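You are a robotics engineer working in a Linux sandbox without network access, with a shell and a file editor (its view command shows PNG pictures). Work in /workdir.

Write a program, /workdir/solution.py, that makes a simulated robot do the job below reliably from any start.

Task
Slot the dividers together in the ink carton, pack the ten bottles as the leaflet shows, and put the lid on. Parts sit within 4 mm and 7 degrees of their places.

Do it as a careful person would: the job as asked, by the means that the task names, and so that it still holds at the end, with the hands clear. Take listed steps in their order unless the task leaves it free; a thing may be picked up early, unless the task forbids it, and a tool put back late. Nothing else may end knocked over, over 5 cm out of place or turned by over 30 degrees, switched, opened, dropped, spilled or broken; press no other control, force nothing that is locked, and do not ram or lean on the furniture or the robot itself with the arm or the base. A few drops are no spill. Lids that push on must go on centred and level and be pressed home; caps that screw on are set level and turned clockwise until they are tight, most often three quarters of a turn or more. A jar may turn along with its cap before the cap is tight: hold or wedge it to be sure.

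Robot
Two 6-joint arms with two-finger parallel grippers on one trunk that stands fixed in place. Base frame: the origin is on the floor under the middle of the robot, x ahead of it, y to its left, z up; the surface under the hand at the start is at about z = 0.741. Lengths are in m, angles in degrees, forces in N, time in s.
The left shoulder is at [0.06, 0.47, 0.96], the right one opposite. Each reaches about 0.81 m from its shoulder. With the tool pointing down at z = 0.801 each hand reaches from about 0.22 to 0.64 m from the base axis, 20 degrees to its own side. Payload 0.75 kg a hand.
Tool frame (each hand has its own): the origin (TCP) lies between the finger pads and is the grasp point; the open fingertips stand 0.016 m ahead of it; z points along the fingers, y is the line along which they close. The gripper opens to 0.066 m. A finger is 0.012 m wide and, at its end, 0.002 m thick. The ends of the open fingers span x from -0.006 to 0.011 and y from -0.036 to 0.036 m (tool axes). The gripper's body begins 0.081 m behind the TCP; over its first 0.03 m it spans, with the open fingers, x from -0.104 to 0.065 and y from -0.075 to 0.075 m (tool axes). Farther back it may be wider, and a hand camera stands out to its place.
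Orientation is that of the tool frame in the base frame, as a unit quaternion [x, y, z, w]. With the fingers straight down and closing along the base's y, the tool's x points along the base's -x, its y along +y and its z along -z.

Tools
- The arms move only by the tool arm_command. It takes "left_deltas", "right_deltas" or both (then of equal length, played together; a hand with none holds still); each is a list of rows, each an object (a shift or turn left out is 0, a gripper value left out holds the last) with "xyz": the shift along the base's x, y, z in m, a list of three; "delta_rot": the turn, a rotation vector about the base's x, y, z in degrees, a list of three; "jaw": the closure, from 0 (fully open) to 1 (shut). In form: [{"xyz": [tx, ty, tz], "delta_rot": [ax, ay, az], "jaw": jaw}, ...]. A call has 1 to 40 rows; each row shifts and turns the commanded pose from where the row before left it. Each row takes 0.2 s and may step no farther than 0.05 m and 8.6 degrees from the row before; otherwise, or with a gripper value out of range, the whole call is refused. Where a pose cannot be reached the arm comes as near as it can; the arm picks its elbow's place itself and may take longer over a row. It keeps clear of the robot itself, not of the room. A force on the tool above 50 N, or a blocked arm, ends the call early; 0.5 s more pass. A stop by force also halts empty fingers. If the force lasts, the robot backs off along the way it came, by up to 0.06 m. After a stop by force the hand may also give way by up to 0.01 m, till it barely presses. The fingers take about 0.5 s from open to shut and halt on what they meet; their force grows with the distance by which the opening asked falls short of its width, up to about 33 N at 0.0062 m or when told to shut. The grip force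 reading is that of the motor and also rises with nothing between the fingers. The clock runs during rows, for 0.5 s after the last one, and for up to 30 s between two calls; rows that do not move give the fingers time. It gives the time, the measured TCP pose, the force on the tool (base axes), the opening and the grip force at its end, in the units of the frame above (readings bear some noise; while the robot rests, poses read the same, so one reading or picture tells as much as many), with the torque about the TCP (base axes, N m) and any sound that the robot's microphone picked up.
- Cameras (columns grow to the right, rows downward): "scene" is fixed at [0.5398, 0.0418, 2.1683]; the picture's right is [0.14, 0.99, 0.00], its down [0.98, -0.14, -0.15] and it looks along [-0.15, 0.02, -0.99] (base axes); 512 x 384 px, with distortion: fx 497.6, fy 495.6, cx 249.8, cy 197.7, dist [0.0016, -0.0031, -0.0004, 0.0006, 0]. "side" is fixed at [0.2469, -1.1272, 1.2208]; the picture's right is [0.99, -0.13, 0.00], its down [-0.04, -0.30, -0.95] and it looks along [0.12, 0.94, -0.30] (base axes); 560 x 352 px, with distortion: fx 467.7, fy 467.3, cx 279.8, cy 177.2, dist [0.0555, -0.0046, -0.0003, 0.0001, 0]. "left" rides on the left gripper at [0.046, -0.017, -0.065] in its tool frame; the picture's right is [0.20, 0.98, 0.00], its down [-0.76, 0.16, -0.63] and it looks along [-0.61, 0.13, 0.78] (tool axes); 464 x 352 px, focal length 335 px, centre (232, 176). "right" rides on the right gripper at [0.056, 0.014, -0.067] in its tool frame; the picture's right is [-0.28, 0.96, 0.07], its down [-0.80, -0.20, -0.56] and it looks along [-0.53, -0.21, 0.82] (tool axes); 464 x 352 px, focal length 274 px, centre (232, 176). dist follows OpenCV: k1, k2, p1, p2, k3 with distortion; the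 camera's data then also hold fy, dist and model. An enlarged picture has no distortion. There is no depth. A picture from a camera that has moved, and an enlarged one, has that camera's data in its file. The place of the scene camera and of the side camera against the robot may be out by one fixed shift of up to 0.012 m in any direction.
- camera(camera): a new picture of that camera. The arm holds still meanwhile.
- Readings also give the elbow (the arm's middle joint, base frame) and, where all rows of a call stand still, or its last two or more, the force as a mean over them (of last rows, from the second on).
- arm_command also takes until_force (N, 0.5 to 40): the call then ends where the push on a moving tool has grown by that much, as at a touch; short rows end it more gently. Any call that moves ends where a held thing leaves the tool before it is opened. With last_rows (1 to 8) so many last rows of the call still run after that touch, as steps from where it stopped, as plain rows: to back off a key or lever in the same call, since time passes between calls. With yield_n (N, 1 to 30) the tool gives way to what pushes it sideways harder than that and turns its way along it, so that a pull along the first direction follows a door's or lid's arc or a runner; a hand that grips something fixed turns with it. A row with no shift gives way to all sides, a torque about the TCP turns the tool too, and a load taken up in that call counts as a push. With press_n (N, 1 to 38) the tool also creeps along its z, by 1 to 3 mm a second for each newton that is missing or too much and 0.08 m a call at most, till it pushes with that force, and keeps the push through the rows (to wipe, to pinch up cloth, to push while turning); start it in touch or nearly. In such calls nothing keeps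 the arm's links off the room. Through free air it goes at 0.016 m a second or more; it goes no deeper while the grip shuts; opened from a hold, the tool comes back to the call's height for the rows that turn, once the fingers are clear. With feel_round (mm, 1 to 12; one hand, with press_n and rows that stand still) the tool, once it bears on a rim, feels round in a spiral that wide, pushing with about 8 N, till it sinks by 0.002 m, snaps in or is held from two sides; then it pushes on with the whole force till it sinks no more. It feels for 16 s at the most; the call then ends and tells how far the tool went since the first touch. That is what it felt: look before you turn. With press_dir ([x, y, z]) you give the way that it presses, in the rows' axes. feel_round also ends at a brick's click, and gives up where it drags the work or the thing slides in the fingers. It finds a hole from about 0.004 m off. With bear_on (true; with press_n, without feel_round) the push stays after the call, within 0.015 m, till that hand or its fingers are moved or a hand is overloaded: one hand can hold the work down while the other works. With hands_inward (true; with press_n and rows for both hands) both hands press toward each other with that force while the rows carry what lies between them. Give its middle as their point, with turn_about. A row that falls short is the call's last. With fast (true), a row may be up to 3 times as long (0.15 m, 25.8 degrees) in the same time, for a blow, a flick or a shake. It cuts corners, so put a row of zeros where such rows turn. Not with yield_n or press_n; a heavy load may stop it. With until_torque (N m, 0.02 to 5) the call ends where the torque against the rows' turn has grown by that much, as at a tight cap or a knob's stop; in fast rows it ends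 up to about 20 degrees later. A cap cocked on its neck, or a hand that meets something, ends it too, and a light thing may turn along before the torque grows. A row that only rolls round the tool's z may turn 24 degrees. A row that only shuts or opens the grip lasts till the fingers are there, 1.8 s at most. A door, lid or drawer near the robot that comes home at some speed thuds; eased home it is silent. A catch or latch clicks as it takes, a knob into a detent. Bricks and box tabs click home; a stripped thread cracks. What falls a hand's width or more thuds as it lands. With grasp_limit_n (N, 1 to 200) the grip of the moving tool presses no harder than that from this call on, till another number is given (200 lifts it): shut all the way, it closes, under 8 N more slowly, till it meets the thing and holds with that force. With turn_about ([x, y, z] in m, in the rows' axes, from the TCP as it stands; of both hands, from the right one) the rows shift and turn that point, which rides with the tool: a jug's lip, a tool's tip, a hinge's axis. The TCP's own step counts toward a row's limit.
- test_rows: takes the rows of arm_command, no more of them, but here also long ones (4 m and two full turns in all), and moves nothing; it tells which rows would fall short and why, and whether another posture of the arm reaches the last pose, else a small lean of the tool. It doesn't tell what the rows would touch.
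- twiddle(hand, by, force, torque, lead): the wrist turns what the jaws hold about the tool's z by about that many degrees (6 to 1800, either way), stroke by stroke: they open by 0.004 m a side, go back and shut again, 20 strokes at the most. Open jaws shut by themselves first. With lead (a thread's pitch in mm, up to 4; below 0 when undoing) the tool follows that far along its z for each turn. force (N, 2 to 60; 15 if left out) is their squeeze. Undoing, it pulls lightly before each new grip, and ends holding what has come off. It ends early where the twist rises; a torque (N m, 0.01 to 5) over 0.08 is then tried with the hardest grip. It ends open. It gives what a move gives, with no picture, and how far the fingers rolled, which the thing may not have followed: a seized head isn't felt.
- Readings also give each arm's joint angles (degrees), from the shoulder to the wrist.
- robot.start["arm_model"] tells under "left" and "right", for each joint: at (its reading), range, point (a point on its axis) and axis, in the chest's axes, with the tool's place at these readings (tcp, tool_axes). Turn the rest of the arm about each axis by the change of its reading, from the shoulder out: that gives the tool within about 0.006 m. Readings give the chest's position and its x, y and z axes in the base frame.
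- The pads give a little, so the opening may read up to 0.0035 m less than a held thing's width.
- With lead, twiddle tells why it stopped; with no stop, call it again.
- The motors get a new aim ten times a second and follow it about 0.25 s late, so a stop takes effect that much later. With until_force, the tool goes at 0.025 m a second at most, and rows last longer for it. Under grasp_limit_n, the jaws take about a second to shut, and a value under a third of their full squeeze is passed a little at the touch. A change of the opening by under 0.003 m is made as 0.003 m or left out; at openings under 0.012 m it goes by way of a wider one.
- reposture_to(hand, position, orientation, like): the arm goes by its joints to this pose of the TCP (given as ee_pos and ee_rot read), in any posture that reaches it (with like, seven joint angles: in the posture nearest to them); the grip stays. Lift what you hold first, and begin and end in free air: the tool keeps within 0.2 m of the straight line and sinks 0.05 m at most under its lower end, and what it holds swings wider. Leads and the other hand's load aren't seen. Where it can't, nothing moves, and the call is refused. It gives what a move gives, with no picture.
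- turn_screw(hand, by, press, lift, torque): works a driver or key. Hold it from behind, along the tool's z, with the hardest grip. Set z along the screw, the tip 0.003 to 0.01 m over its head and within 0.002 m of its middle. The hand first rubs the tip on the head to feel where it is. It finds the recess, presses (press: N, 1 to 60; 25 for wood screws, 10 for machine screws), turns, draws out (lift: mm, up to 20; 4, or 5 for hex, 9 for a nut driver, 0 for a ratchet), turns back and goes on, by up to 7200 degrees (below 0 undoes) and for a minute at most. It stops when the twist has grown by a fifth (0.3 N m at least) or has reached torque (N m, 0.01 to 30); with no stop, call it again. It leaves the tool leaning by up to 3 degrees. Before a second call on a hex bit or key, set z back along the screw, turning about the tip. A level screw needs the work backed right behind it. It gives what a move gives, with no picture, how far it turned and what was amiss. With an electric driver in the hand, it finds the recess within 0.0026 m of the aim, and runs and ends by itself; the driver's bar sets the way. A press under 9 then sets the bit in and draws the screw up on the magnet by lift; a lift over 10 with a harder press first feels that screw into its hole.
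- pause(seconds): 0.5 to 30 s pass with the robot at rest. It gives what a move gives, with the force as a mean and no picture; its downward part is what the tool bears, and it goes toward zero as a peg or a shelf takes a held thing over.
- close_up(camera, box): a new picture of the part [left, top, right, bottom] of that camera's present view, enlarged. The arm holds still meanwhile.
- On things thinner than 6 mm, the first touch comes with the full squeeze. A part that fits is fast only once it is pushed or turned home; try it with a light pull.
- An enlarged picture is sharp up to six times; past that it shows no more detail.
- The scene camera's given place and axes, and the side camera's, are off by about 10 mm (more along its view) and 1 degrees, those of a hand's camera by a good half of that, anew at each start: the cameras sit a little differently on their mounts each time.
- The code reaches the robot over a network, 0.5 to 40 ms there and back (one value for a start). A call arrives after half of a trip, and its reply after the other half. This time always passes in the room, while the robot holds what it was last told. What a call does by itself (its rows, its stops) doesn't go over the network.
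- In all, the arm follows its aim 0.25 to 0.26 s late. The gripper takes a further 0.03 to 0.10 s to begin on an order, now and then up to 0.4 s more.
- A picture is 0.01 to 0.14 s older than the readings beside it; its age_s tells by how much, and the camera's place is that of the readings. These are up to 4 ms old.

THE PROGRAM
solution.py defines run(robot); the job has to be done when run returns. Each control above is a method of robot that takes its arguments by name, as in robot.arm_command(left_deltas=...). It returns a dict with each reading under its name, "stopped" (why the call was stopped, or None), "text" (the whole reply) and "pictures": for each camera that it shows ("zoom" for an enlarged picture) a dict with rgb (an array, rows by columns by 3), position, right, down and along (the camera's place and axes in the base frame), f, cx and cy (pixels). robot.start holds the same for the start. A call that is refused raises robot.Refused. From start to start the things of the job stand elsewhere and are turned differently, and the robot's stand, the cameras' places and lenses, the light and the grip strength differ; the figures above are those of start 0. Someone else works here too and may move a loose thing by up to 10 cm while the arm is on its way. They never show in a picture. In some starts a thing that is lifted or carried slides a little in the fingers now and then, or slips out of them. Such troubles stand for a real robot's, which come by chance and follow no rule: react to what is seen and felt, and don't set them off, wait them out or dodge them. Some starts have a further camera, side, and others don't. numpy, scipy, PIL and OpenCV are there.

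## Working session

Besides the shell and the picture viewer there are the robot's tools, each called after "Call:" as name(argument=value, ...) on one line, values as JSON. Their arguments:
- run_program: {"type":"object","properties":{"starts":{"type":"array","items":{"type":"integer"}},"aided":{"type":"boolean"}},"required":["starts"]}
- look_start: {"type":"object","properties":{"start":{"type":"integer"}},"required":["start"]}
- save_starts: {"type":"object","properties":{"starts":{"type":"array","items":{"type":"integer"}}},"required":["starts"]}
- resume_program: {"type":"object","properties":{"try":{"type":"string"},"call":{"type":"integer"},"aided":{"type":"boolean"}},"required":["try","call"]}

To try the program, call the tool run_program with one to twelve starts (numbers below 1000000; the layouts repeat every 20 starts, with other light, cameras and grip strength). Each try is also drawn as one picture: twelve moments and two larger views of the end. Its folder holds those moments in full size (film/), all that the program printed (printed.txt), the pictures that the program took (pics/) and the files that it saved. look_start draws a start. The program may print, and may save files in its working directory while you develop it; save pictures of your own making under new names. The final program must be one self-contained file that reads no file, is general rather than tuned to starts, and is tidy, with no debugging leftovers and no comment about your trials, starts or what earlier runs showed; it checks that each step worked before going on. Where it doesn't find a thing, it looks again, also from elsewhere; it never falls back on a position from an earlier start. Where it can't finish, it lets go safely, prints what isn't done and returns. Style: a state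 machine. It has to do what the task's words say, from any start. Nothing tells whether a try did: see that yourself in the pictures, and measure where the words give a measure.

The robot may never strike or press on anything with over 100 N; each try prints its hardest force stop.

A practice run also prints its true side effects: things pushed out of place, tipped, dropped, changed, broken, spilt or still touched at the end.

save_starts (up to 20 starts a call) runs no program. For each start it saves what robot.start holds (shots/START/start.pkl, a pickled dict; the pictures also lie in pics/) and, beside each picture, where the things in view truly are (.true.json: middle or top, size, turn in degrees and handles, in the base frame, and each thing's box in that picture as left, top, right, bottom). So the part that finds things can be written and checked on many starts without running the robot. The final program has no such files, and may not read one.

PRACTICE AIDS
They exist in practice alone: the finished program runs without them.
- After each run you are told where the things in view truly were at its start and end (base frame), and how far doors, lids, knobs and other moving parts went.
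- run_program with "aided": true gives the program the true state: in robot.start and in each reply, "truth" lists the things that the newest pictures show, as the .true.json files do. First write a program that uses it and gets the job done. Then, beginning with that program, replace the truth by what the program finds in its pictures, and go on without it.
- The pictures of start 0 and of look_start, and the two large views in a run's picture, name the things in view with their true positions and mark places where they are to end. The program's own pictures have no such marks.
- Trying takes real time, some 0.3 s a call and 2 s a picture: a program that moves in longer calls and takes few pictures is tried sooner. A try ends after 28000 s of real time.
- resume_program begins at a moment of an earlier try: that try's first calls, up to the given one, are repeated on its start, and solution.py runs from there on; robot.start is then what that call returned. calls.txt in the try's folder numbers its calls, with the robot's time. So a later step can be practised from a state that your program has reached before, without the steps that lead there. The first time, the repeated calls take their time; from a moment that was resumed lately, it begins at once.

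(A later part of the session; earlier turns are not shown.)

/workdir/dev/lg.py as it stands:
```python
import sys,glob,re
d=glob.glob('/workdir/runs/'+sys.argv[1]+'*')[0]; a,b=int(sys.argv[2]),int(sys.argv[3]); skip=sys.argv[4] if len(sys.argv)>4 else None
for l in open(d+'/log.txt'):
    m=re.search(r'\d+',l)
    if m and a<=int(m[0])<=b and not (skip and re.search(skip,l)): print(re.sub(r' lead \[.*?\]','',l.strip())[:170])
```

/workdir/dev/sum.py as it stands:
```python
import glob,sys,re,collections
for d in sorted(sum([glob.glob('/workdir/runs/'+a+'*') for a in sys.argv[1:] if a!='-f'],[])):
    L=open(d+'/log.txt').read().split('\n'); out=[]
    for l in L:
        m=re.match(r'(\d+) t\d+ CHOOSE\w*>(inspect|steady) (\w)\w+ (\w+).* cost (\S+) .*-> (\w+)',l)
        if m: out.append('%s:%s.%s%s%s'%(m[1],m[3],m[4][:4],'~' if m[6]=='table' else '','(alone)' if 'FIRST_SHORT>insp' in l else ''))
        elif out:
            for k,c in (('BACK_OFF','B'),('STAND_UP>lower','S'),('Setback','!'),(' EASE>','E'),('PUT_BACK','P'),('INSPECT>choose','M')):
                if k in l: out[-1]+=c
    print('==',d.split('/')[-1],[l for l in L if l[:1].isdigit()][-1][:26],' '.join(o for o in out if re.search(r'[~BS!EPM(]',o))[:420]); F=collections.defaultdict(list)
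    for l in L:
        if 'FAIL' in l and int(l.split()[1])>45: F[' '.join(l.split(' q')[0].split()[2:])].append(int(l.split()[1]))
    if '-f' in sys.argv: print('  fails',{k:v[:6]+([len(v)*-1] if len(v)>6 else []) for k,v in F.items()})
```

```bash
cd /workdir && export OMP_NUM_THREADS=1 && cd dev && python3 sum.py 031 && python3 lg.py 031_start419 100 152 | cut -c1-220
```

```text
== 031_start418 680 t950 FINISH>report  42:r.blue~ 62:l.red~ 83:r.red~ 104:l.cart~! 123:l.cart~!
== 031_start419 433 t638 GIVE_UP>report  42:l.blac~ 63:l.cart~ 84:l.longSSS!!!!!!!!!P
mv 100 l [350.4 52.6 855.3] off [1.2 0.1 -0.2 0 0.1 -0.1] +++--+ gap 1.5 F [2.2 -3.7 5.5]
mv 101 l [349.9 53 855.3] off [0.4 0.5 0.1 0.1 0.1 -0.2] -0+-+- gap 1.5 F [0.8 -1.8 -0.6]
101 t216 ALIGN>lower est [0.6 -0.6 62.9 0.2 -0.1 -17.2] true-est [0.5 -0.4 1.2] tilt 3
mv 102 l [349.4 52.1 849.7] off [-0.5 -0.9 0.4 -0.1 -0.1 0] -++--- gap 1.5 F [2.3 -2.4 5.5]
mv 103 l [349.7 51.5 843.4] off [-0.1 -1.6 -0.3 -0.1 -0.1 0] -++--- gap 1.5 F [2.5 -2.6 5.4]
mv 104 l [348.9 52.6 836.5] off [-0.8 -0.8 -0.9 0.1 0 0.1] -++--- gap 1.5 F [2.2 -2.8 4.3]
mv 105 l [349.4 52.3 825] off [-0.5 -1.1 -0.5 0.1 0 0.1] -++--- gap 1.5 F [1.9 -2.9 4]
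105 t220 LOWER>straighten est [0 0 32.6 0.3 -0.3 -17.1] true-est [1.1 0.1 1.5] tilt 2
mv 106 l [350.4 51.8 824.5] off [0.9 -0.6 -0.5 0 0 -0.2] --++-- gap 1.5 F [10.7 -15.3 -3.9]
see 107 long divider q0.72 n135 [0.3 0 0.2 0 -0.4 0] sd [0.8 0.1 1.4 0.1 0.8 0.1]
see 107 carton q0.92 n123 [-1.3 0 -0.3 0 0 0] sd [0.6 0.1 0.1 0.1 0.1 0.1]
mv 108 l [349.1 52.5 821.8] off [-0.7 1.4 -2.9 0.6 0.3 -0.2] -+-++- gap 1.5 F [-9.2 13.6 1]
see 109 long divider q0.69 n138 [-0.1 0 0.1 0 0 0] sd [0.8 0.1 1.4 0.1 0.8 0.1]
see 109 carton q0.89 n122 [-0.5 -0.2 0 0 0 0] sd [0.5 0.1 0.1 0.1 0.1 0.2]
mv 110 l [349.6 50.6 821.8] off [-0.6 0.8 -3 0.6 0.2 0.1] -0---- gap 1.5 F [-2.2 3.2 -2.6]
110 t224 STRAIGHTEN>lower est [0.2 0.4 29.8 0 -0.2 0.2] true-est [-0.1 0.6 1.3] tilt 2
mv 111 l [349 50 809.1] off [-0.6 -0.6 -1.7 0 0 0.1] -++--- gap 1.5 F [3.2 -2.5 4.6]
mv 112 l [349.4 49.7 794.8] off [-0.6 -1.1 -3.3 0 0 0.1] -++--- gap 1.5 F [2.1 -2.9 4.1]
mv 113 l [349.8 49.1 792] off [-0.5 -1.9 -0.6 0.1 -0.1 0.1] -++--- gap 1.5 F [-0.3 -1.2 5.8]
113 t227 LOWER>stand_up est [-1.2 0.2 0 -0.1 -0.3 0.4] true-est [0.3 -0.2 1.1] tilt 0
mv 114 l [349.5 49.3 790.3] off [-0.7 -1.7 -2.3 0 -0.1 0.1] -++--- gap 2.7 F [-5.8 7.8 5]
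mv 115 l [349.6 49.2 789.7] off [-0.6 -1.8 -2.9 0.1 -0.1 0.1] -++--- gap 13.7 F [3.4 -3.4 3.4]
see 116 carton q0.78 n94 [-1.6 -0.4 0.1 0 0 0.1] sd [0.7 0.2 0.2 0.1 0.1 0.2]
see 116 long divider q0.79 n396 [-0.9 -3.7 0.4 -3.4 -0.3 0] sd [0.6 0.2 0.6 0.3 0.3 0.1]
mv 117 l [349.2 50.2 789.1] off [-1.1 -0.8 -3.3 0.2 0 0.1] -++--- gap 1.5 F [-5.2 8.1 3.4]
mv 118 l [350.1 50.1 811] off [-0.1 1.1 -5.8 0.3 0.2 0.1] ---++- gap 1.5 F [-0.2 3.1 -6.8]
see 119 long divider q0.75 n139 [0.4 -0.1 1.7 0 1 0.1] sd [0.7 0.1 1.4 0.1 0.8 0.1]
mv 120 l [350.1 49 799.5] off [-0.2 -1.2 -4.6 0.4 0.1 0.2] +++--+ gap 1.5 F [2 -2.6 4.6]
mv 121 l [350.4 49.9 798.6] off [0 0.3 -0.8 0.1 0 -0.4] +0+-++ gap 1.5 F [2.6 -5.4 1.2]
121 t235 STAND_UP>lower est [0.2 0 8.5 0.2 -0.5 -0.3] true-est [0.1 -0.9 0.6] tilt 1
mv 122 l [350.2 51.3 789.2] off [-0.2 1.3 -1.4 0.1 0.1 0.1] +++--+ gap 1.5 F [-2.3 0.9 10.4]
122 t236 LOWER>stand_up est [1.6 0.2 -0.9 0.2 -0.6 -0.2] true-est [-1.3 -1.1 1] tilt 0
mv 123 l [349.6 52 785.2] off [-0.8 2 -5.4 0.3 0.2 0.1] +++--+ gap 2.7 F [-2 1.9 5.5]
mv 124 l [348.9 53.1 782] off [-1.5 3.1 -8.6 0.7 0.4 0.1] +++--+ gap 13.7 F [-4.4 5.5 2.5]
see 125 carton q0.84 n49 [0 0.8 0 0 0 0.3] sd [1.6 0.2 0.2 0.1 0.1 0.2]
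see 125 long divider q0.72 n305 [0.6 0.3 1.2 -2.3 -0.3 -0.3] sd [0.6 0.3 0.5 0.3 0.3 0.1]
mv 126 l [348.9 53.1 782] off [-1.5 3.1 -8.6 0.7 0.4 0.1] +++--+ gap 1.9 F [-1.6 1.2 2.4]
mv 127 l [348.8 52.4 809.2] off [-0.7 3.9 -7.6 0.9 0.4 0.1] ---++- gap 1.9 F [-1.2 1.9 -6.6]
see 128 long divider q0.73 n120 [4.3 -0.1 9.1 0 0.5 0] sd [1.3 0.1 1 0.1 1.8 0.2]
mv 129 l [347.9 54.5 791.7] off [-1.5 1.2 -4.9 0.6 0.4 0.4] +++--+ gap 1.9 F [2.5 -4.5 3.2]
mv 130 l [349 53.8 790.3] off [-0.1 0.4 -1.5 -0.1 -0.1 -0.2] +0+--+ gap 1.9 F [4.2 -7.2 1.5]
mv 131 l [349 53.8 790.3] off [-0.3 0.4 0 0.1 0.1 -0.1] +0+--- gap 1.9 F [-1.1 1.1 -0.1]
mv 132 l [349.3 53.7 789.8] off [0 0.3 -0.5 0 -0.1 0.1] +0+--- gap 1.9 F [4.8 -8.2 0.9]
132 t246 STAND_UP>lower est [0.5 0.1 7.1 -0.1 0 0.1] true-est [-0.5 -0.1 0] tilt 1
mv 133 l [348.4 54.7 782] off [-0.9 0.9 -1.2 0.4 0.2 0] +++--- gap 1.9 F [-1.1 1 7.7]
133 t247 LOWER>stand_up est [1.7 1 -0.7 0.1 -0.3 0] true-est [-1.5 0 0.8] tilt 0
mv 134 l [348.6 54.9 779.5] off [-0.6 1.1 -3.7 0.4 0.2 0] +++--- gap 2.7 F [-4.2 6.9 4]
mv 135 l [348.4 55 778.4] off [-0.8 1.2 -4.8 0.5 0.2 0] +++--- gap 13.7 F [-0.8 0 3.7]
see 136 carton q0.94 n43 [0 0 0 0 0 0] sd [1.8 0.2 0.2 0.1 0.1 0.3]
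see 136 long divider q0.76 n381 [0.5 -3 1.2 -3.6 -0.2 0.1] sd [0.8 0.1 0.6 0.1 0.4 0.1]
mv 137 l [348.4 55 778.3] off [-0.8 1.2 -4.8 0.5 0.2 0] +++--- gap 1.9 F [-1.2 0.7 4.6]
mv 138 l [349.4 51.1 811.1] off [0 2.9 -5.7 0.6 0.3 -0.3] ---++- gap 1.9 F [-1.5 3.2 -6.3]
see 139 long divider q0.67 n117 [4.9 0 12.6 0 0.7 0.1] sd [1.3 0.1 0.9 0.1 1.7 0.2]
mv 140 l [349.4 52.7 790.1] off [0.1 -0.9 -3.1 0.5 0.2 0] +++--+ gap 1.9 F [1.5 -3.5 3.9]
140 t255 STAND_UP>lower est [-0.6 0 10.9 0.2 -0.5 0] true-est [1.8 0 1.2] tilt 0
mv 141 l [348.2 54.8 778.2] off [-1.2 2.2 -1.5 0.2 0.2 0] +++--+ gap 1.9 F [-3.2 3.1 10.5]
141 t256 LOWER>stand_up est [1.8 1.2 -1 0.3 -0.7 0] true-est [-0.4 -0.1 1.1] tilt 0
mv 142 l [347.4 56.1 773.1] off [-2 3.4 -6.6 0.7 0.4 -0.1] +++--+ gap 2.7 F [-2.3 2.7 6.3]
mv 143 l [347.2 56.4 771.6] off [-2.2 3.7 -8.1 0.7 0.5 0] +++--+ gap 13.7 F [-0.1 0.7 3.6]
see 144 carton q0.73 n35 [0 0.9 0 0 0 0.3] sd [1.9 0.3 0.2 0.1 0.1 0.4]
see 144 long divider q0.70 n339 [-1.7 1.5 0.6 1.6 -0.5 -0.2] sd [0.7 0.2 0.5 0.2 0.4 0.1]
144 t259 STAND_UP>release est [4.2 0.9 0.6 -1 -0.7 -0.3] true-est [-3.8 0.6 -0.5] tilt 1
mv 145 l [347.2 56.4 771.6] off [-2.2 3.7 -8.1 0.7 0.5 -0.1] +++--+ gap 27.7 F [-1.6 0.1 3.4]
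mv 146 l [345.1 59 794.7] off [-2.4 2.8 -6.9 0.6 0.4 -0.1] +---++ gap 27.7 F [1.1 -0.7 -6.7]
mv 147 l [345.4 59 833.7] off [-0.5 0.7 -1 0.2 0.1 -0.3] +---++ gap 65.7 F [-1.1 2 -7.4]
147 t263 RELEASE>verify
see 148 carton q0.86 n355 [3.3 1.9 -0.2 0 0 0] sd [0.3 0.1 0.1 0.1 0.1 0.1]
see 148 long divider q0.35 n351 [0 0 0 0 0 0] sd [1 2 0.3 0.3 0.3 1] FAIL
mv 149 l [315.8 65.3 903.8] off [1.2 -0.9 -2.3 0 -0.2 0.2] -+++-- gap 65.7 F [0.4 -2.6 4.7]
see 150 carton q0.74 n351 [-0.4 0.1 0.1 0 0 0] sd [0.3 0.1 0.2 0.1 0.1 0.1]
see 150 long divider q0.36 n318 [0 0 0 0 0 0] sd [1 2 0.4 0.3 0.3 1] FAIL
mv 151 l [330.2 111.8 918.6] off [0.6 -1.2 0.5 0.1 0 -0.6] +-+--- gap 65.7 F [9.5 -10.9 -1]
see 152 carton q0.87 n495 [0.4 0 0.1 0 0 0] sd [0.1 0.1 0.2 0.1 0.1 0.1]
see 152 long divider q0.22 n601 [0 0 0 0 0 0] sd [1 2 0.4 0.3 0.3 1] FAIL
PRINT 152 Setback: the long divider is not where it should be.
```

```bash
cd /workdir && cat src/70_job*
```

```text
# --------------------------------------------------------------------------- the state machine

MOST_SETBACKS, MOST_DETOURS, MOST_TRIES = 8, 12, 9
SEEKING_PLACES = [(x, side * y) for side in (1, -1)
                  for x, y in ((0.5, 0.5), (0.3, 0.35), (0.3, 0.1), (0.55, 0.15), (0.75, 0.2))]
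CALIBRATION_VIEWS = np.array([(0.24, 10, 0, 0), (0.16, 0, 0, 80), (0.16, 20, 20, -80), (0.14, 35, -20, 30),
                              (0.12, 10, -15, -130), (0.12, 30, 15, 130), (0.10, 15, 0, 0)]) * [1, DEG, DEG, DEG]
SECOND_VIEWS = np.array([(0.12, 10, 15, 60), (0.14, 20, -15, -60)]) * [1, DEG, DEG, DEG]
SWINGS = np.array([-12, 12, -24, 24, -38, 38]) * DEG
SLIPS = np.vstack([shift([0, -0.008, 0.008, 0], 0, [0, 0, 0, 0.008]), turn("y", SWINGS)])
SKEW = 17 * DEG

SEATED = spread(1, 1, 1.5, 1, 1, 0.7)
ON_EDGE = spread(1, 2, 0.3, 0.3, 0.3, 1)
TOTTERING = spread(1, 1, 1, 5, 0.5, 0.5)
HOISTED = spread(2, 2, 6, 5, 2, 2)
IN_PLACE = spread(3.8, 3.8, 3.8, 6, 6, 6)


class Job:
    """Each state is a method that does one step, checks it and returns the next state."""

    def __init__(self, robot):
        self.robot, self.world = robot, World()
        left, right = self.arms = [Arm(robot, self.world, side) for side in ("left", "right")]
        left.partner, right.partner = right, left
        self.cameras = Cameras(robot, self.world, self.arms)
        self.planner = Planner(self.world, self.arms)
        self.inks = self.left_end = self.overview = None
        self.calibrated = self.carton_placed = self.rack_placed = False
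        self.move = self.origin = self.helper = None
        self.skew = self.tries = self.setbacks = self.detours = 0

    def run(self, state):
        while state:
            try:
                state = state()
            except (Setback, self.robot.Refused) as setback:
                print(f"Setback: {setback}.")
                self.setbacks += 1
                state = self.recover if self.setbacks <= MOST_SETBACKS else self.give_up

    # What is to be done.

    def steps(self):
        """The leaflet's steps: for each the parts that it takes and their seats in the carton."""
        world, sized = self.world, self.world.sized
        steps = [([world.long_divider], sized(0, 0, [FLOOR]))]
        for slots in (SLOTS[:2], SLOTS[2:]):
            steps.append((world.short_dividers, sized(slots, 0, FLOOR) @ turn("z", np.pi / 2)))
        for column, ink in zip(range(2, -3, -1), np.repeat(self.inks, (2, 1, 2))):
            steps.append((world.bottles_of(ink), sized(self.left_end * column * CELL_PITCH, [-21.8, 21.8], FLOOR)))
        return steps + [([world.lid], sized(0, 0, [FLOOR + BOTTLE_HEIGHT + WALL - LID_SIZE[2]]))]

    def next_step(self):
        """The loose parts and the empty seats of the first step that is not done."""
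        for parts, seats in self.steps():
            empty = [seat for seat in seats
                     if not any(part.seat is not None and norm(part.seat - seat) < 0.01 for part in parts)]
            if empty:
                return [part for part in parts if part.seat is None], np.array(empty)
        return [], []

    # Looking.

    def use(self, arm):
        for other in self.arms:
            if other not in (arm, self.helper):
                other.park()

    def sight(self, arm, thing):
        """Checks that a thing is about where it is thought to be; if need be, from other sides too."""
        world, holder = self.world, self.world.holder_of(thing)
        second_looks = (self.cameras.close_look(arm, raised(thing.pose, 0.05), *view) for view in SECOND_VIEWS)
        for picture in filter(None, itertools.chain([self.cameras.from_hand(arm)], second_looks)):
            if (world.measure_with_contents(picture, holder)[thing]
                    and (holder is not world.rack or world.slide_along(picture, thing))):
                return
        world.lose(thing)
        raise Setback(f"the {thing.name} is not where it should be")

    def survey(self):
        """Checks from above that the things on the table are still there, and looks for the others."""
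        world = self.world
        self.use(None)
        self.overview = picture = self.cameras.overview()
        for thing in world.riders(world.table):
            if thing is not world.leaflet and world.measure(picture, thing, NUDGED, SHOVED) == 0:
                world.lose(thing)
        world.search(picture)
        self.inks = self.inks or world.read_leaflet(picture)
        return self.seek if self.calibrated else self.calibrate

    def calibrate(self):
        """Each hand looks at the things near it from many sides, which shows up its errors."""
        world = self.world
        for arm in self.arms:
            self.use(arm)
            things = [thing for thing in [world.carton, world.rack, world.lid] + world.bottles if thing.found]
            things.sort(key=lambda thing: norm((thing.pose - SHOULDERS[arm.side])[:2, 3]) - thing.shape.extent)
            near, learnt = [thing for thing in things if self.planner.nearest_arm(thing) is arm] or things[:2], 0
            for thing, view in zip(itertools.cycle(near), np.tile(CALIBRATION_VIEWS, (2, 1))):
                picture = self.cameras.close_look(arm, raised(thing.pose, 0.05), *view, with_fingers=learnt < 2)
                learnt += bool(picture and world.learn_camera(picture))
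                if learnt == len(CALIBRATION_VIEWS):
                    break
            if learnt < 3:
                raise Setback(f"the {arm.side} camera does not show what the scene camera shows")
        world.trace_table(self.overview)
        self.calibrated = True
        return self.seek

    def seek(self):
        """Looks with the hands' cameras for whatever the scene camera has not shown."""
        world = self.world

        def missing():
            return [thing for thing in world.things if not thing.found and thing is not world.rack]

        for x, y in SEEKING_PLACES if world.last_loss is None else [world.last_loss] + SEEKING_PLACES:
            if missing() or not self.inks:
                arm = self.arms[int(y < 0)]
                self.use(arm)
                picture = self.cameras.close_look(arm, world.table.pose @ shift(x, y, 0.03), 0.25, 100 * (x - 0.2) * DEG)
                if picture:
                    world.search(picture)
                    self.inks = self.inks or world.read_leaflet(picture)
        if missing() or not self.inks:
            raise Setback(f"not found: {', '.join(thing.name for thing in missing()) or 'the order of the inks'}")
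        return self.carry if self.is_holding() else self.choose

    # Choosing the next move.

    def choose(self):
        world, planner = self.world, self.planner
        self.dismiss_helper()
        self.move, self.tries, planner.variety = None, 0, max(self.setbacks - 1, 0)
        if self.detours > MOST_DETOURS:
            return self.give_up
        if not self.carton_placed:
            return self.choose_work_place
        if world.long_divider.seat is None:
            self.left_end = np.sign(world.carton.pose[:2, 0] @ [0.3, 1])
        parts, seats = self.next_step()
        if not len(seats):
            return self.finish
        if not parts:
            raise Setback("the bottles on the table are not those of the leaflet")
        if parts == world.short_dividers:
            return self.choose_first_short
        self.move = (cheapest(planner.best_move(part, world.carton.frame, seats) for part in parts)
                     or planner.detour(parts, world.carton.pose @ seats))
        if not self.move:
            raise Setback(f"no {parts[0].name} is within reach")
        return self.inspect

    def choose_work_place(self):
        """Before it is packed, the carton is put where both hands can work in it."""
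        world, planner = self.world, self.planner
        place, in_the_way = planner.work_place()
        if not in_the_way and np.allclose(place, world.carton.local):
            self.carton_placed = True
            return self.choose
        self.move = (planner.move_aside(in_the_way[0], reserved=place) if in_the_way
                     else planner.best_move(world.carton, world.table, place[None])
                     or planner.detour([world.carton], place[None]))
        if not self.move:
            raise Setback("the carton cannot be brought within reach")
        return self.inspect

    def choose_first_short(self):
        """Until a short divider crosses it, the slightest jolt topples the long one; so both hands work."""
        planner = self.planner
        moves = [planner.best_move(part, self.world.carton.frame, seat[None],
                                   surcharge=lambda move: min(planner.steadying(move)[0], 100))
                 for part, seat in itertools.product(*self.next_step())]
        self.move = cheapest(moves)
        if not self.move:
            raise Setback("no short divider is within reach")
        return self.steady if self.move.cost < 100 else self.inspect

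    def steady(self):
        """The other hand sets its fingers close on both sides of the long divider."""
        divider, helper = self.world.long_divider, self.move.arm.partner
        _, grip = self.planner.steadying(self.move)
        self.use(helper)
        helper.travel(divider.pose @ grip @ shift(z=-APPROACH), gap=FULL_GAP, rest=1)
        self.sight(helper, divider)
        self.helper = helper
        helper.reach(self.planner.stance(divider) @ grip, 0.028)
        helper.set_gap(0.007)
        return self.inspect

    def dismiss_helper(self):
        helper, self.helper = self.helper, None
        if helper:
            helper.set_gap(0.024)
            helper.withdraw()

    # Taking a thing up.

    def grasp_pose(self):
        return self.planner.stance(self.move.thing) @ self.move.symmetry @ self.move.grip

    def inspect(self):
        """Looks at the thing from just before the grasp, as it may have been moved."""
        arm, thing, planned = self.move.arm, self.move.thing, self.grasp_pose()
        self.use(arm)
        arm.travel(planned @ shift(z=-APPROACH), gap=FULL_GAP, rest=1)
        self.sight(arm, thing)
        if norm((self.grasp_pose() - planned)[:3, 3]) > 0.01:
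            self.detours += 1
            return self.choose
        return self.pull_rack if self.world.holder_of(thing) is self.world.rack and not self.rack_placed else self.grasp

    def pull_rack(self):
        """A rack that stands right by the robot's body is drawn out a little, by the divider in it."""
        move, arm, rack, pull = self.move, self.move.arm, self.world.rack, self.planner.rack_pull()
        self.rack_placed = True
        if not pull.any():
            return self.grasp
        arm.reach(self.grasp_pose(), move.handling.opening)
        arm.set_gap(0.006)
        start, play = arm.pose, 0.005 * unit(pull)
        arm.go(shift(*pull + play) @ arm.intent, pace=0.006)
        arm.go(shift(*-play) @ arm.intent, pace=0.003)
        rack.put(self.world.table, shift(*step_between(start, arm.pose)[:2]) @ rack.local, SPOTTED)
        arm.set_gap(move.handling.opening)
        arm.withdraw()
        return self.choose

    def grasp(self):
        move, goal = self.move, self.grasp_pose()
        lean = (move.thing.pose @ move.symmetry @ move.grip - goal)[:3, 3]
        move.arm.reach(shift(*lean) @ goal, move.handling.opening)
        if norm(lean) > 1.5 * MM:
            move.arm.settle(goal, tolerance=1 * MM, tries=3)
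        self.origin = (self.world.holder_of(move.thing), goal @ inv(move.grip))
        self.grip()
        return self.take_up

    def grip(self):
        """Shuts the fingers; the thing then rides with the hand, squared up between the pads."""
        move = self.move
        move.arm.set_gap(0, move.handling.force)
        if move.arm.gap > move.handling.width + 3 * MM:
            raise Setback(f"the fingers have met something thicker than the {move.thing.name}")
        move.thing.put(move.arm.tool, inv(move.grip), move.handling.play, move.grip)
        self.feel_load()

    def take_up(self):
        """Lifts the thing. A divider that sticks in its slot would take the rack along."""
        arm, rack, (holder, origin) = self.move.arm, self.world.rack, self.origin
        arm.go(raised(arm.intent, 0.022), pace=0.008, touching=True)
        self.feel_load()
        if holder is rack:
            self.world.measure(self.cameras.from_hand(arm), rack, NUDGED, HOISTED)
            if (inv(rack.pose) @ origin)[2, 3] < (RACK_FLOOR - 7) * MM:
                arm.go(origin @ self.move.grip, pace=0.005, touching=True)
                self.let_go()
                self.world.lose(rack)
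                raise Setback("the rack came up with the divider")
        arm.go(raised(origin @ self.move.grip, CARRYING_HEIGHT))
        return self.carry

    def is_holding(self):
        move = self.move
        return move is not None and move.thing.frame.parent is move.arm.tool and move.arm.gap > move.handling.width / 4

    def feel_load(self):
        if not self.is_holding():
            raise Setback(f"the {self.move.thing.name} is not in the fingers")

    def look_at_load(self):
        """Finds out how the thing sits in the fingers, as it may have slid or swung between them."""
        move, world = self.move, self.world
        self.feel_load()
        picture, places = self.cameras.from_hand(move.arm), SLIPS @ inv(move.grip)
        if move.thing is world.lid:
            handle = world.sized(z=HANDLE_HEIGHT)
            places = np.vstack([places, inv(move.grip) @ handle @ turn("x", SWINGS) @ inv(handle)])
        if world.measure_afresh(picture, move.thing, move.arm.tool, places, 0.08, move.handling.play, move.grip) == 0:
            raise Setback(f"the {move.thing.name} does not sit in the fingers as it should")
        return picture

    # Putting a thing in its place.

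    def target(self):
        """Where the held thing is to go. At the rim it gives way to the dividers that border its seat."""
        move, offset = self.move, np.zeros(3)
        top = (move.place @ self.world.sized(z=CARD_HEIGHT))[:, 3]
        for divider in self.world.dividers:
            frame = divider.frame
            if divider.seat is not None and frame.parent is move.base and abs(inv(frame.nominal)[1] @ top) < 0.03:
                offset += frame.nominal[:3, 1] * ((inv(frame.nominal) - inv(frame.local))[1] @ top) / 2
        offset *= ramp((move.thing.pose - move.base.pose)[2, 3], 0.02, 0.05) * (move.thing is not self.world.lid)
        return move.base.pose @ shift(*offset) @ move.place @ turn("z", self.skew)

    def place_pose(self, lift=0.0):
        """The tool pose that has the held thing so far above its place."""
        return raised(self.target() @ inv(self.move.thing.local), lift)

    def lift(self):
        return self.move.thing.pose[2, 3] - self.target()[2, 3]

    def entry(self):
        """The lift at which the held thing meets the carton's rim."""
        if self.move.seat is None:
            return 0.0
        return CARTON_SIZE[2] * MM * self.world.scale - self.move.seat[2, 3]

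    def is_in_place(self, tolerance):
        miss = to_step(inv(self.move.base.pose @ self.move.place) @ self.move.thing.pose)
        return np.all(np.abs(miss * [1, 1, 1, 1, 1, self.move.thing not in self.world.bottles]) < tolerance)

    def look_at_carton(self, picture):
        if self.move.seat is not None and self.world.measure_with_contents(picture, self.world.carton)[self.world.carton] == 0:
            raise Setback("the carton is not where it was")

    def watch(self, with_carton=True):
        """The other hand's camera sees the load and the carton in one picture."""
        watcher = self.move.arm.partner
        picture = (self.cameras.from_hand(watcher) if self.helper or not with_carton
                   else self.cameras.close_look(watcher, raised(self.target(), self.entry()), 0.17, 50 * DEG))
        if picture and with_carton:
            self.look_at_carton(picture)
        if picture:
            self.world.measure(picture, self.move.thing, SEATED)

    def centre(self, tries):
        self.move.arm.settle(self.place_pose(), self.move.thing.local[:3, 3], tries=tries)

    def carry(self):
        """The long divider is brought in askew, which leaves its ends much more room at the rim."""
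        arm, height, self.skew = self.move.arm, CARRYING_HEIGHT - self.move.place[2, 3], 0.0
        self.feel_load()
        if self.move.thing is self.world.long_divider:
            self.skew = min((-SKEW, SKEW), key=lambda skew: arm.strain(
                raised(self.target() @ turn("z", skew) @ self.move.grip, height)))
        arm.travel(self.place_pose(height))
        return self.align

    def align(self):
        """Brings the load to just above the rim. The lid hides the carton from the hand that holds it."""
        move, is_lid = self.move, self.move.thing is self.world.lid
        self.look_at_load()
        if is_lid:
            self.watch()
        move.arm.go(self.place_pose(self.entry() + 0.034), pace=0.01)
        move.arm.go(self.place_pose(self.entry() + 0.017), pace=0.007, rest=1)
        picture = self.look_at_load()
        if not is_lid:
            self.look_at_carton(picture)
        if is_lid or self.tries > 1:
            self.watch(with_carton=not is_lid)
            self.use(move.arm)
        move.arm.go(self.place_pose(self.entry() + 0.006), pace=0.005)
        if move.seat is not None:
            self.centre(1 if self.skew else 6)
        return self.lower

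    def lower(self):
        """Goes down in short steps, steering back over the place. Where it gains nothing, it wiggles."""
        move, entry = self.move, self.entry()
        is_long = move.thing is self.world.long_divider
        bottom = raised(move.arm.intent, (self.place_pose() - move.arm.intent)[2, 3])
        aim, trim, stuck = self.lift(), np.zeros(2), False
        while self.lift() > (entry - 0.02 if self.skew else 2.5 * MM if stuck or is_long else 1.2 * MM):
            before = self.lift()
            at_rim = before > entry - 0.008
            if stuck and before - aim > (0.009 if at_rim else 0.011 + 0.002 * min(self.tries, 5)):
                return self.back_off if at_rim or self.tries % 3 == 2 else self.ease
            aim = min(aim - 0.002, max(before - (0.006 if at_rim or stuck else 0.011), 0.0005))
            goal = move.arm.swayed(raised(bottom, aim), trim)
            if stuck and move.seat is not None and before - aim > 0.006:
                move.arm.wiggle(goal)
            else:
                move.arm.go(goal, pace=0.003 if at_rim else 0.005, touching=True)
            self.feel_load()
            trim = np.clip(trim + 0.4 * (self.target() - move.thing.pose)[:2, 3], -4 * MM, 4 * MM)
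            stuck = before - self.lift() < 0.3 * (before - aim)
        return self.straighten if self.skew else self.stand_up if is_long else self.release

    def straighten(self):
        """Turned straight inside the carton, the long divider brings the two into line by its ends."""
        for self.skew in (0.5 * self.skew, 0.0):
            self.move.arm.go(self.place_pose(self.lift()), touching=True, rest=1)
            self.look_at_carton(self.look_at_load())
        self.centre(3)
        return self.lower

    def count_try(self):
        self.tries += 1
        if self.tries > MOST_TRIES:
            raise Setback(f"the {self.move.thing.name} does not go in")

    def ease(self):
        """Parts that have wedged one another come free when the push is taken off."""
        self.count_try()
        wedged = self.lift()
        for rise in (0.006, 0.012, 0.018):
            if self.lift() < wedged + 0.003:
                self.move.arm.go(self.place_pose(wedged + rise), pace=0.005, touching=True, rest=1)
        self.world.measure_with_contents(self.look_at_load(), self.world.carton)
        self.move.arm.go(self.place_pose(self.lift()), touching=True)
        return self.lower

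    def back_off(self):
        self.move.arm.go(self.place_pose(self.entry() + 0.045), pace=0.01)
        self.count_try()
        return self.carry

    def stand_up(self):
        """The long divider stands on its edge only if it is let go without any load on it.

        The fingers stay close on both sides until it is seen to stand.
        """
        move, world = self.move, self.world
        arm, divider = move.arm, move.thing
        arm.set_gap(0, force=1, rest=3)
        arm.set_gap(0.014, force=1, rest=6)
        divider.put(move.base, inv(move.base.pose) @ raised(divider.pose, -self.lift()), TOTTERING)
        if (world.measure_with_contents(self.cameras.from_hand(arm), world.carton)[divider]
                and self.is_in_place(spread(6, 1.5 + 0.2 * self.tries, 2, 2.5, 1, 0.8 + 0.1 * self.tries))):
            return self.release
        self.grip()
        arm.go(self.place_pose(0.025), pace=0.01, touching=True, rest=1)
        self.count_try()
        self.look_at_load()
        arm.go(self.place_pose(0.014), pace=0.005)
        self.centre(3)
        return self.lower

    def release(self):
        move = self.move
        arm, thing = move.arm, move.thing
        if thing is self.world.lid and self.is_holding():
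            arm.go(self.place_pose(-0.012), pace=0.004, touching=True)
            if self.lift() < -0.006:
                raise Setback("there is nothing under the lid")
            arm.go(self.place_pose(), pace=0.004, touching=True)
        arm.set_gap(move.handling.opening)
        if move.seat is None:
            anchor = self.world.bottle_side if thing.is_lying else IDENTITY
            thing.put(move.base, on_ground(thing.pose @ anchor) @ inv(anchor), 2 * NUDGED + KNOWN, anchor)
        else:
            thing.put(move.base, move.place, ON_EDGE if thing is self.world.long_divider else SEATED)
        arm.withdraw()
        return self.verify

    def verify(self):
        move, world = self.move, self.world
        self.sight(move.arm, move.thing)
        if move.thing in world.short_dividers and all(divider.seat is None for divider in world.short_dividers):
            self.sight(move.arm, world.long_divider)
        if move.seat is None:
            self.detours += 1
            self.carton_placed |= move.thing is world.carton
        elif self.is_in_place(IN_PLACE):
            move.thing.seat, self.setbacks, self.detours = move.seat, 0, 0
        else:
            raise Setback(f"the {move.thing.name} does not sit right")
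        return self.choose

    # After a setback, and at the end.

    def let_go(self):
        self.move.arm.set_gap(self.move.handling.opening)
        self.world.lose(self.move.thing)
        self.move.arm.withdraw()

    def put_back(self):
        """Returns the held thing to where it was taken from."""
        if self.is_holding():
            arm, goal = self.move.arm, self.origin[1] @ inv(self.move.thing.local)
            arm.rise()
            arm.travel(raised(goal, CARRYING_HEIGHT))
            arm.go(raised(goal, 0.04), pace=0.01)
            arm.go(raised(goal, 0.02), pace=0.007)
            arm.settle(goal, self.move.thing.local[:3, 3])
            arm.wiggle(goal)
            self.let_go()
        return self.recover

    def recover(self):
        """Gets the working hand clear, so that everything can be looked at again."""
        move = self.move
        if self.is_holding():
            move.arm.rise()
            return self.put_back if self.setbacks % 3 == 0 or self.tries > MOST_TRIES else self.survey
        if move and move.thing.frame.parent is move.arm.tool:
            if self.is_in_place(spread(5, 5, 70, 10, 10, 10)):
                return self.release
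            self.world.lose(move.thing)
        if move:
            move.arm.set_gap(max(move.arm.gap + 0.006, move.handling.opening))
            move.arm.rise()
        self.dismiss_helper()
        return self.survey

    def set_down(self):
        if self.is_holding():
            self.move.arm.touch_down()
            self.let_go()

    def give_up(self):
        """Puts down what is in the hand and takes the hands away, as far as each of that can be done."""
        leaving = [step for arm in self.arms for step in (arm.rise, arm.park)]
        for step in [self.put_back, self.set_down, self.dismiss_helper] + leaving:
            try:
                step()
            except (Setback, self.robot.Refused) as setback:
                print(f"Setback: {setback}.")
        return self.report

    def finish(self):
        self.use(None)
        return self.report

    def report(self):
        world = self.world
        left = [part.name for part in world.dividers + world.bottles + [world.lid] if part.seat is None]
        print(f"Not done, not in place: {', '.join(left)}." if left else "The carton is packed and its lid is on.")


def run(robot):
    job = Job(robot)
    job.run(job.survey)
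```

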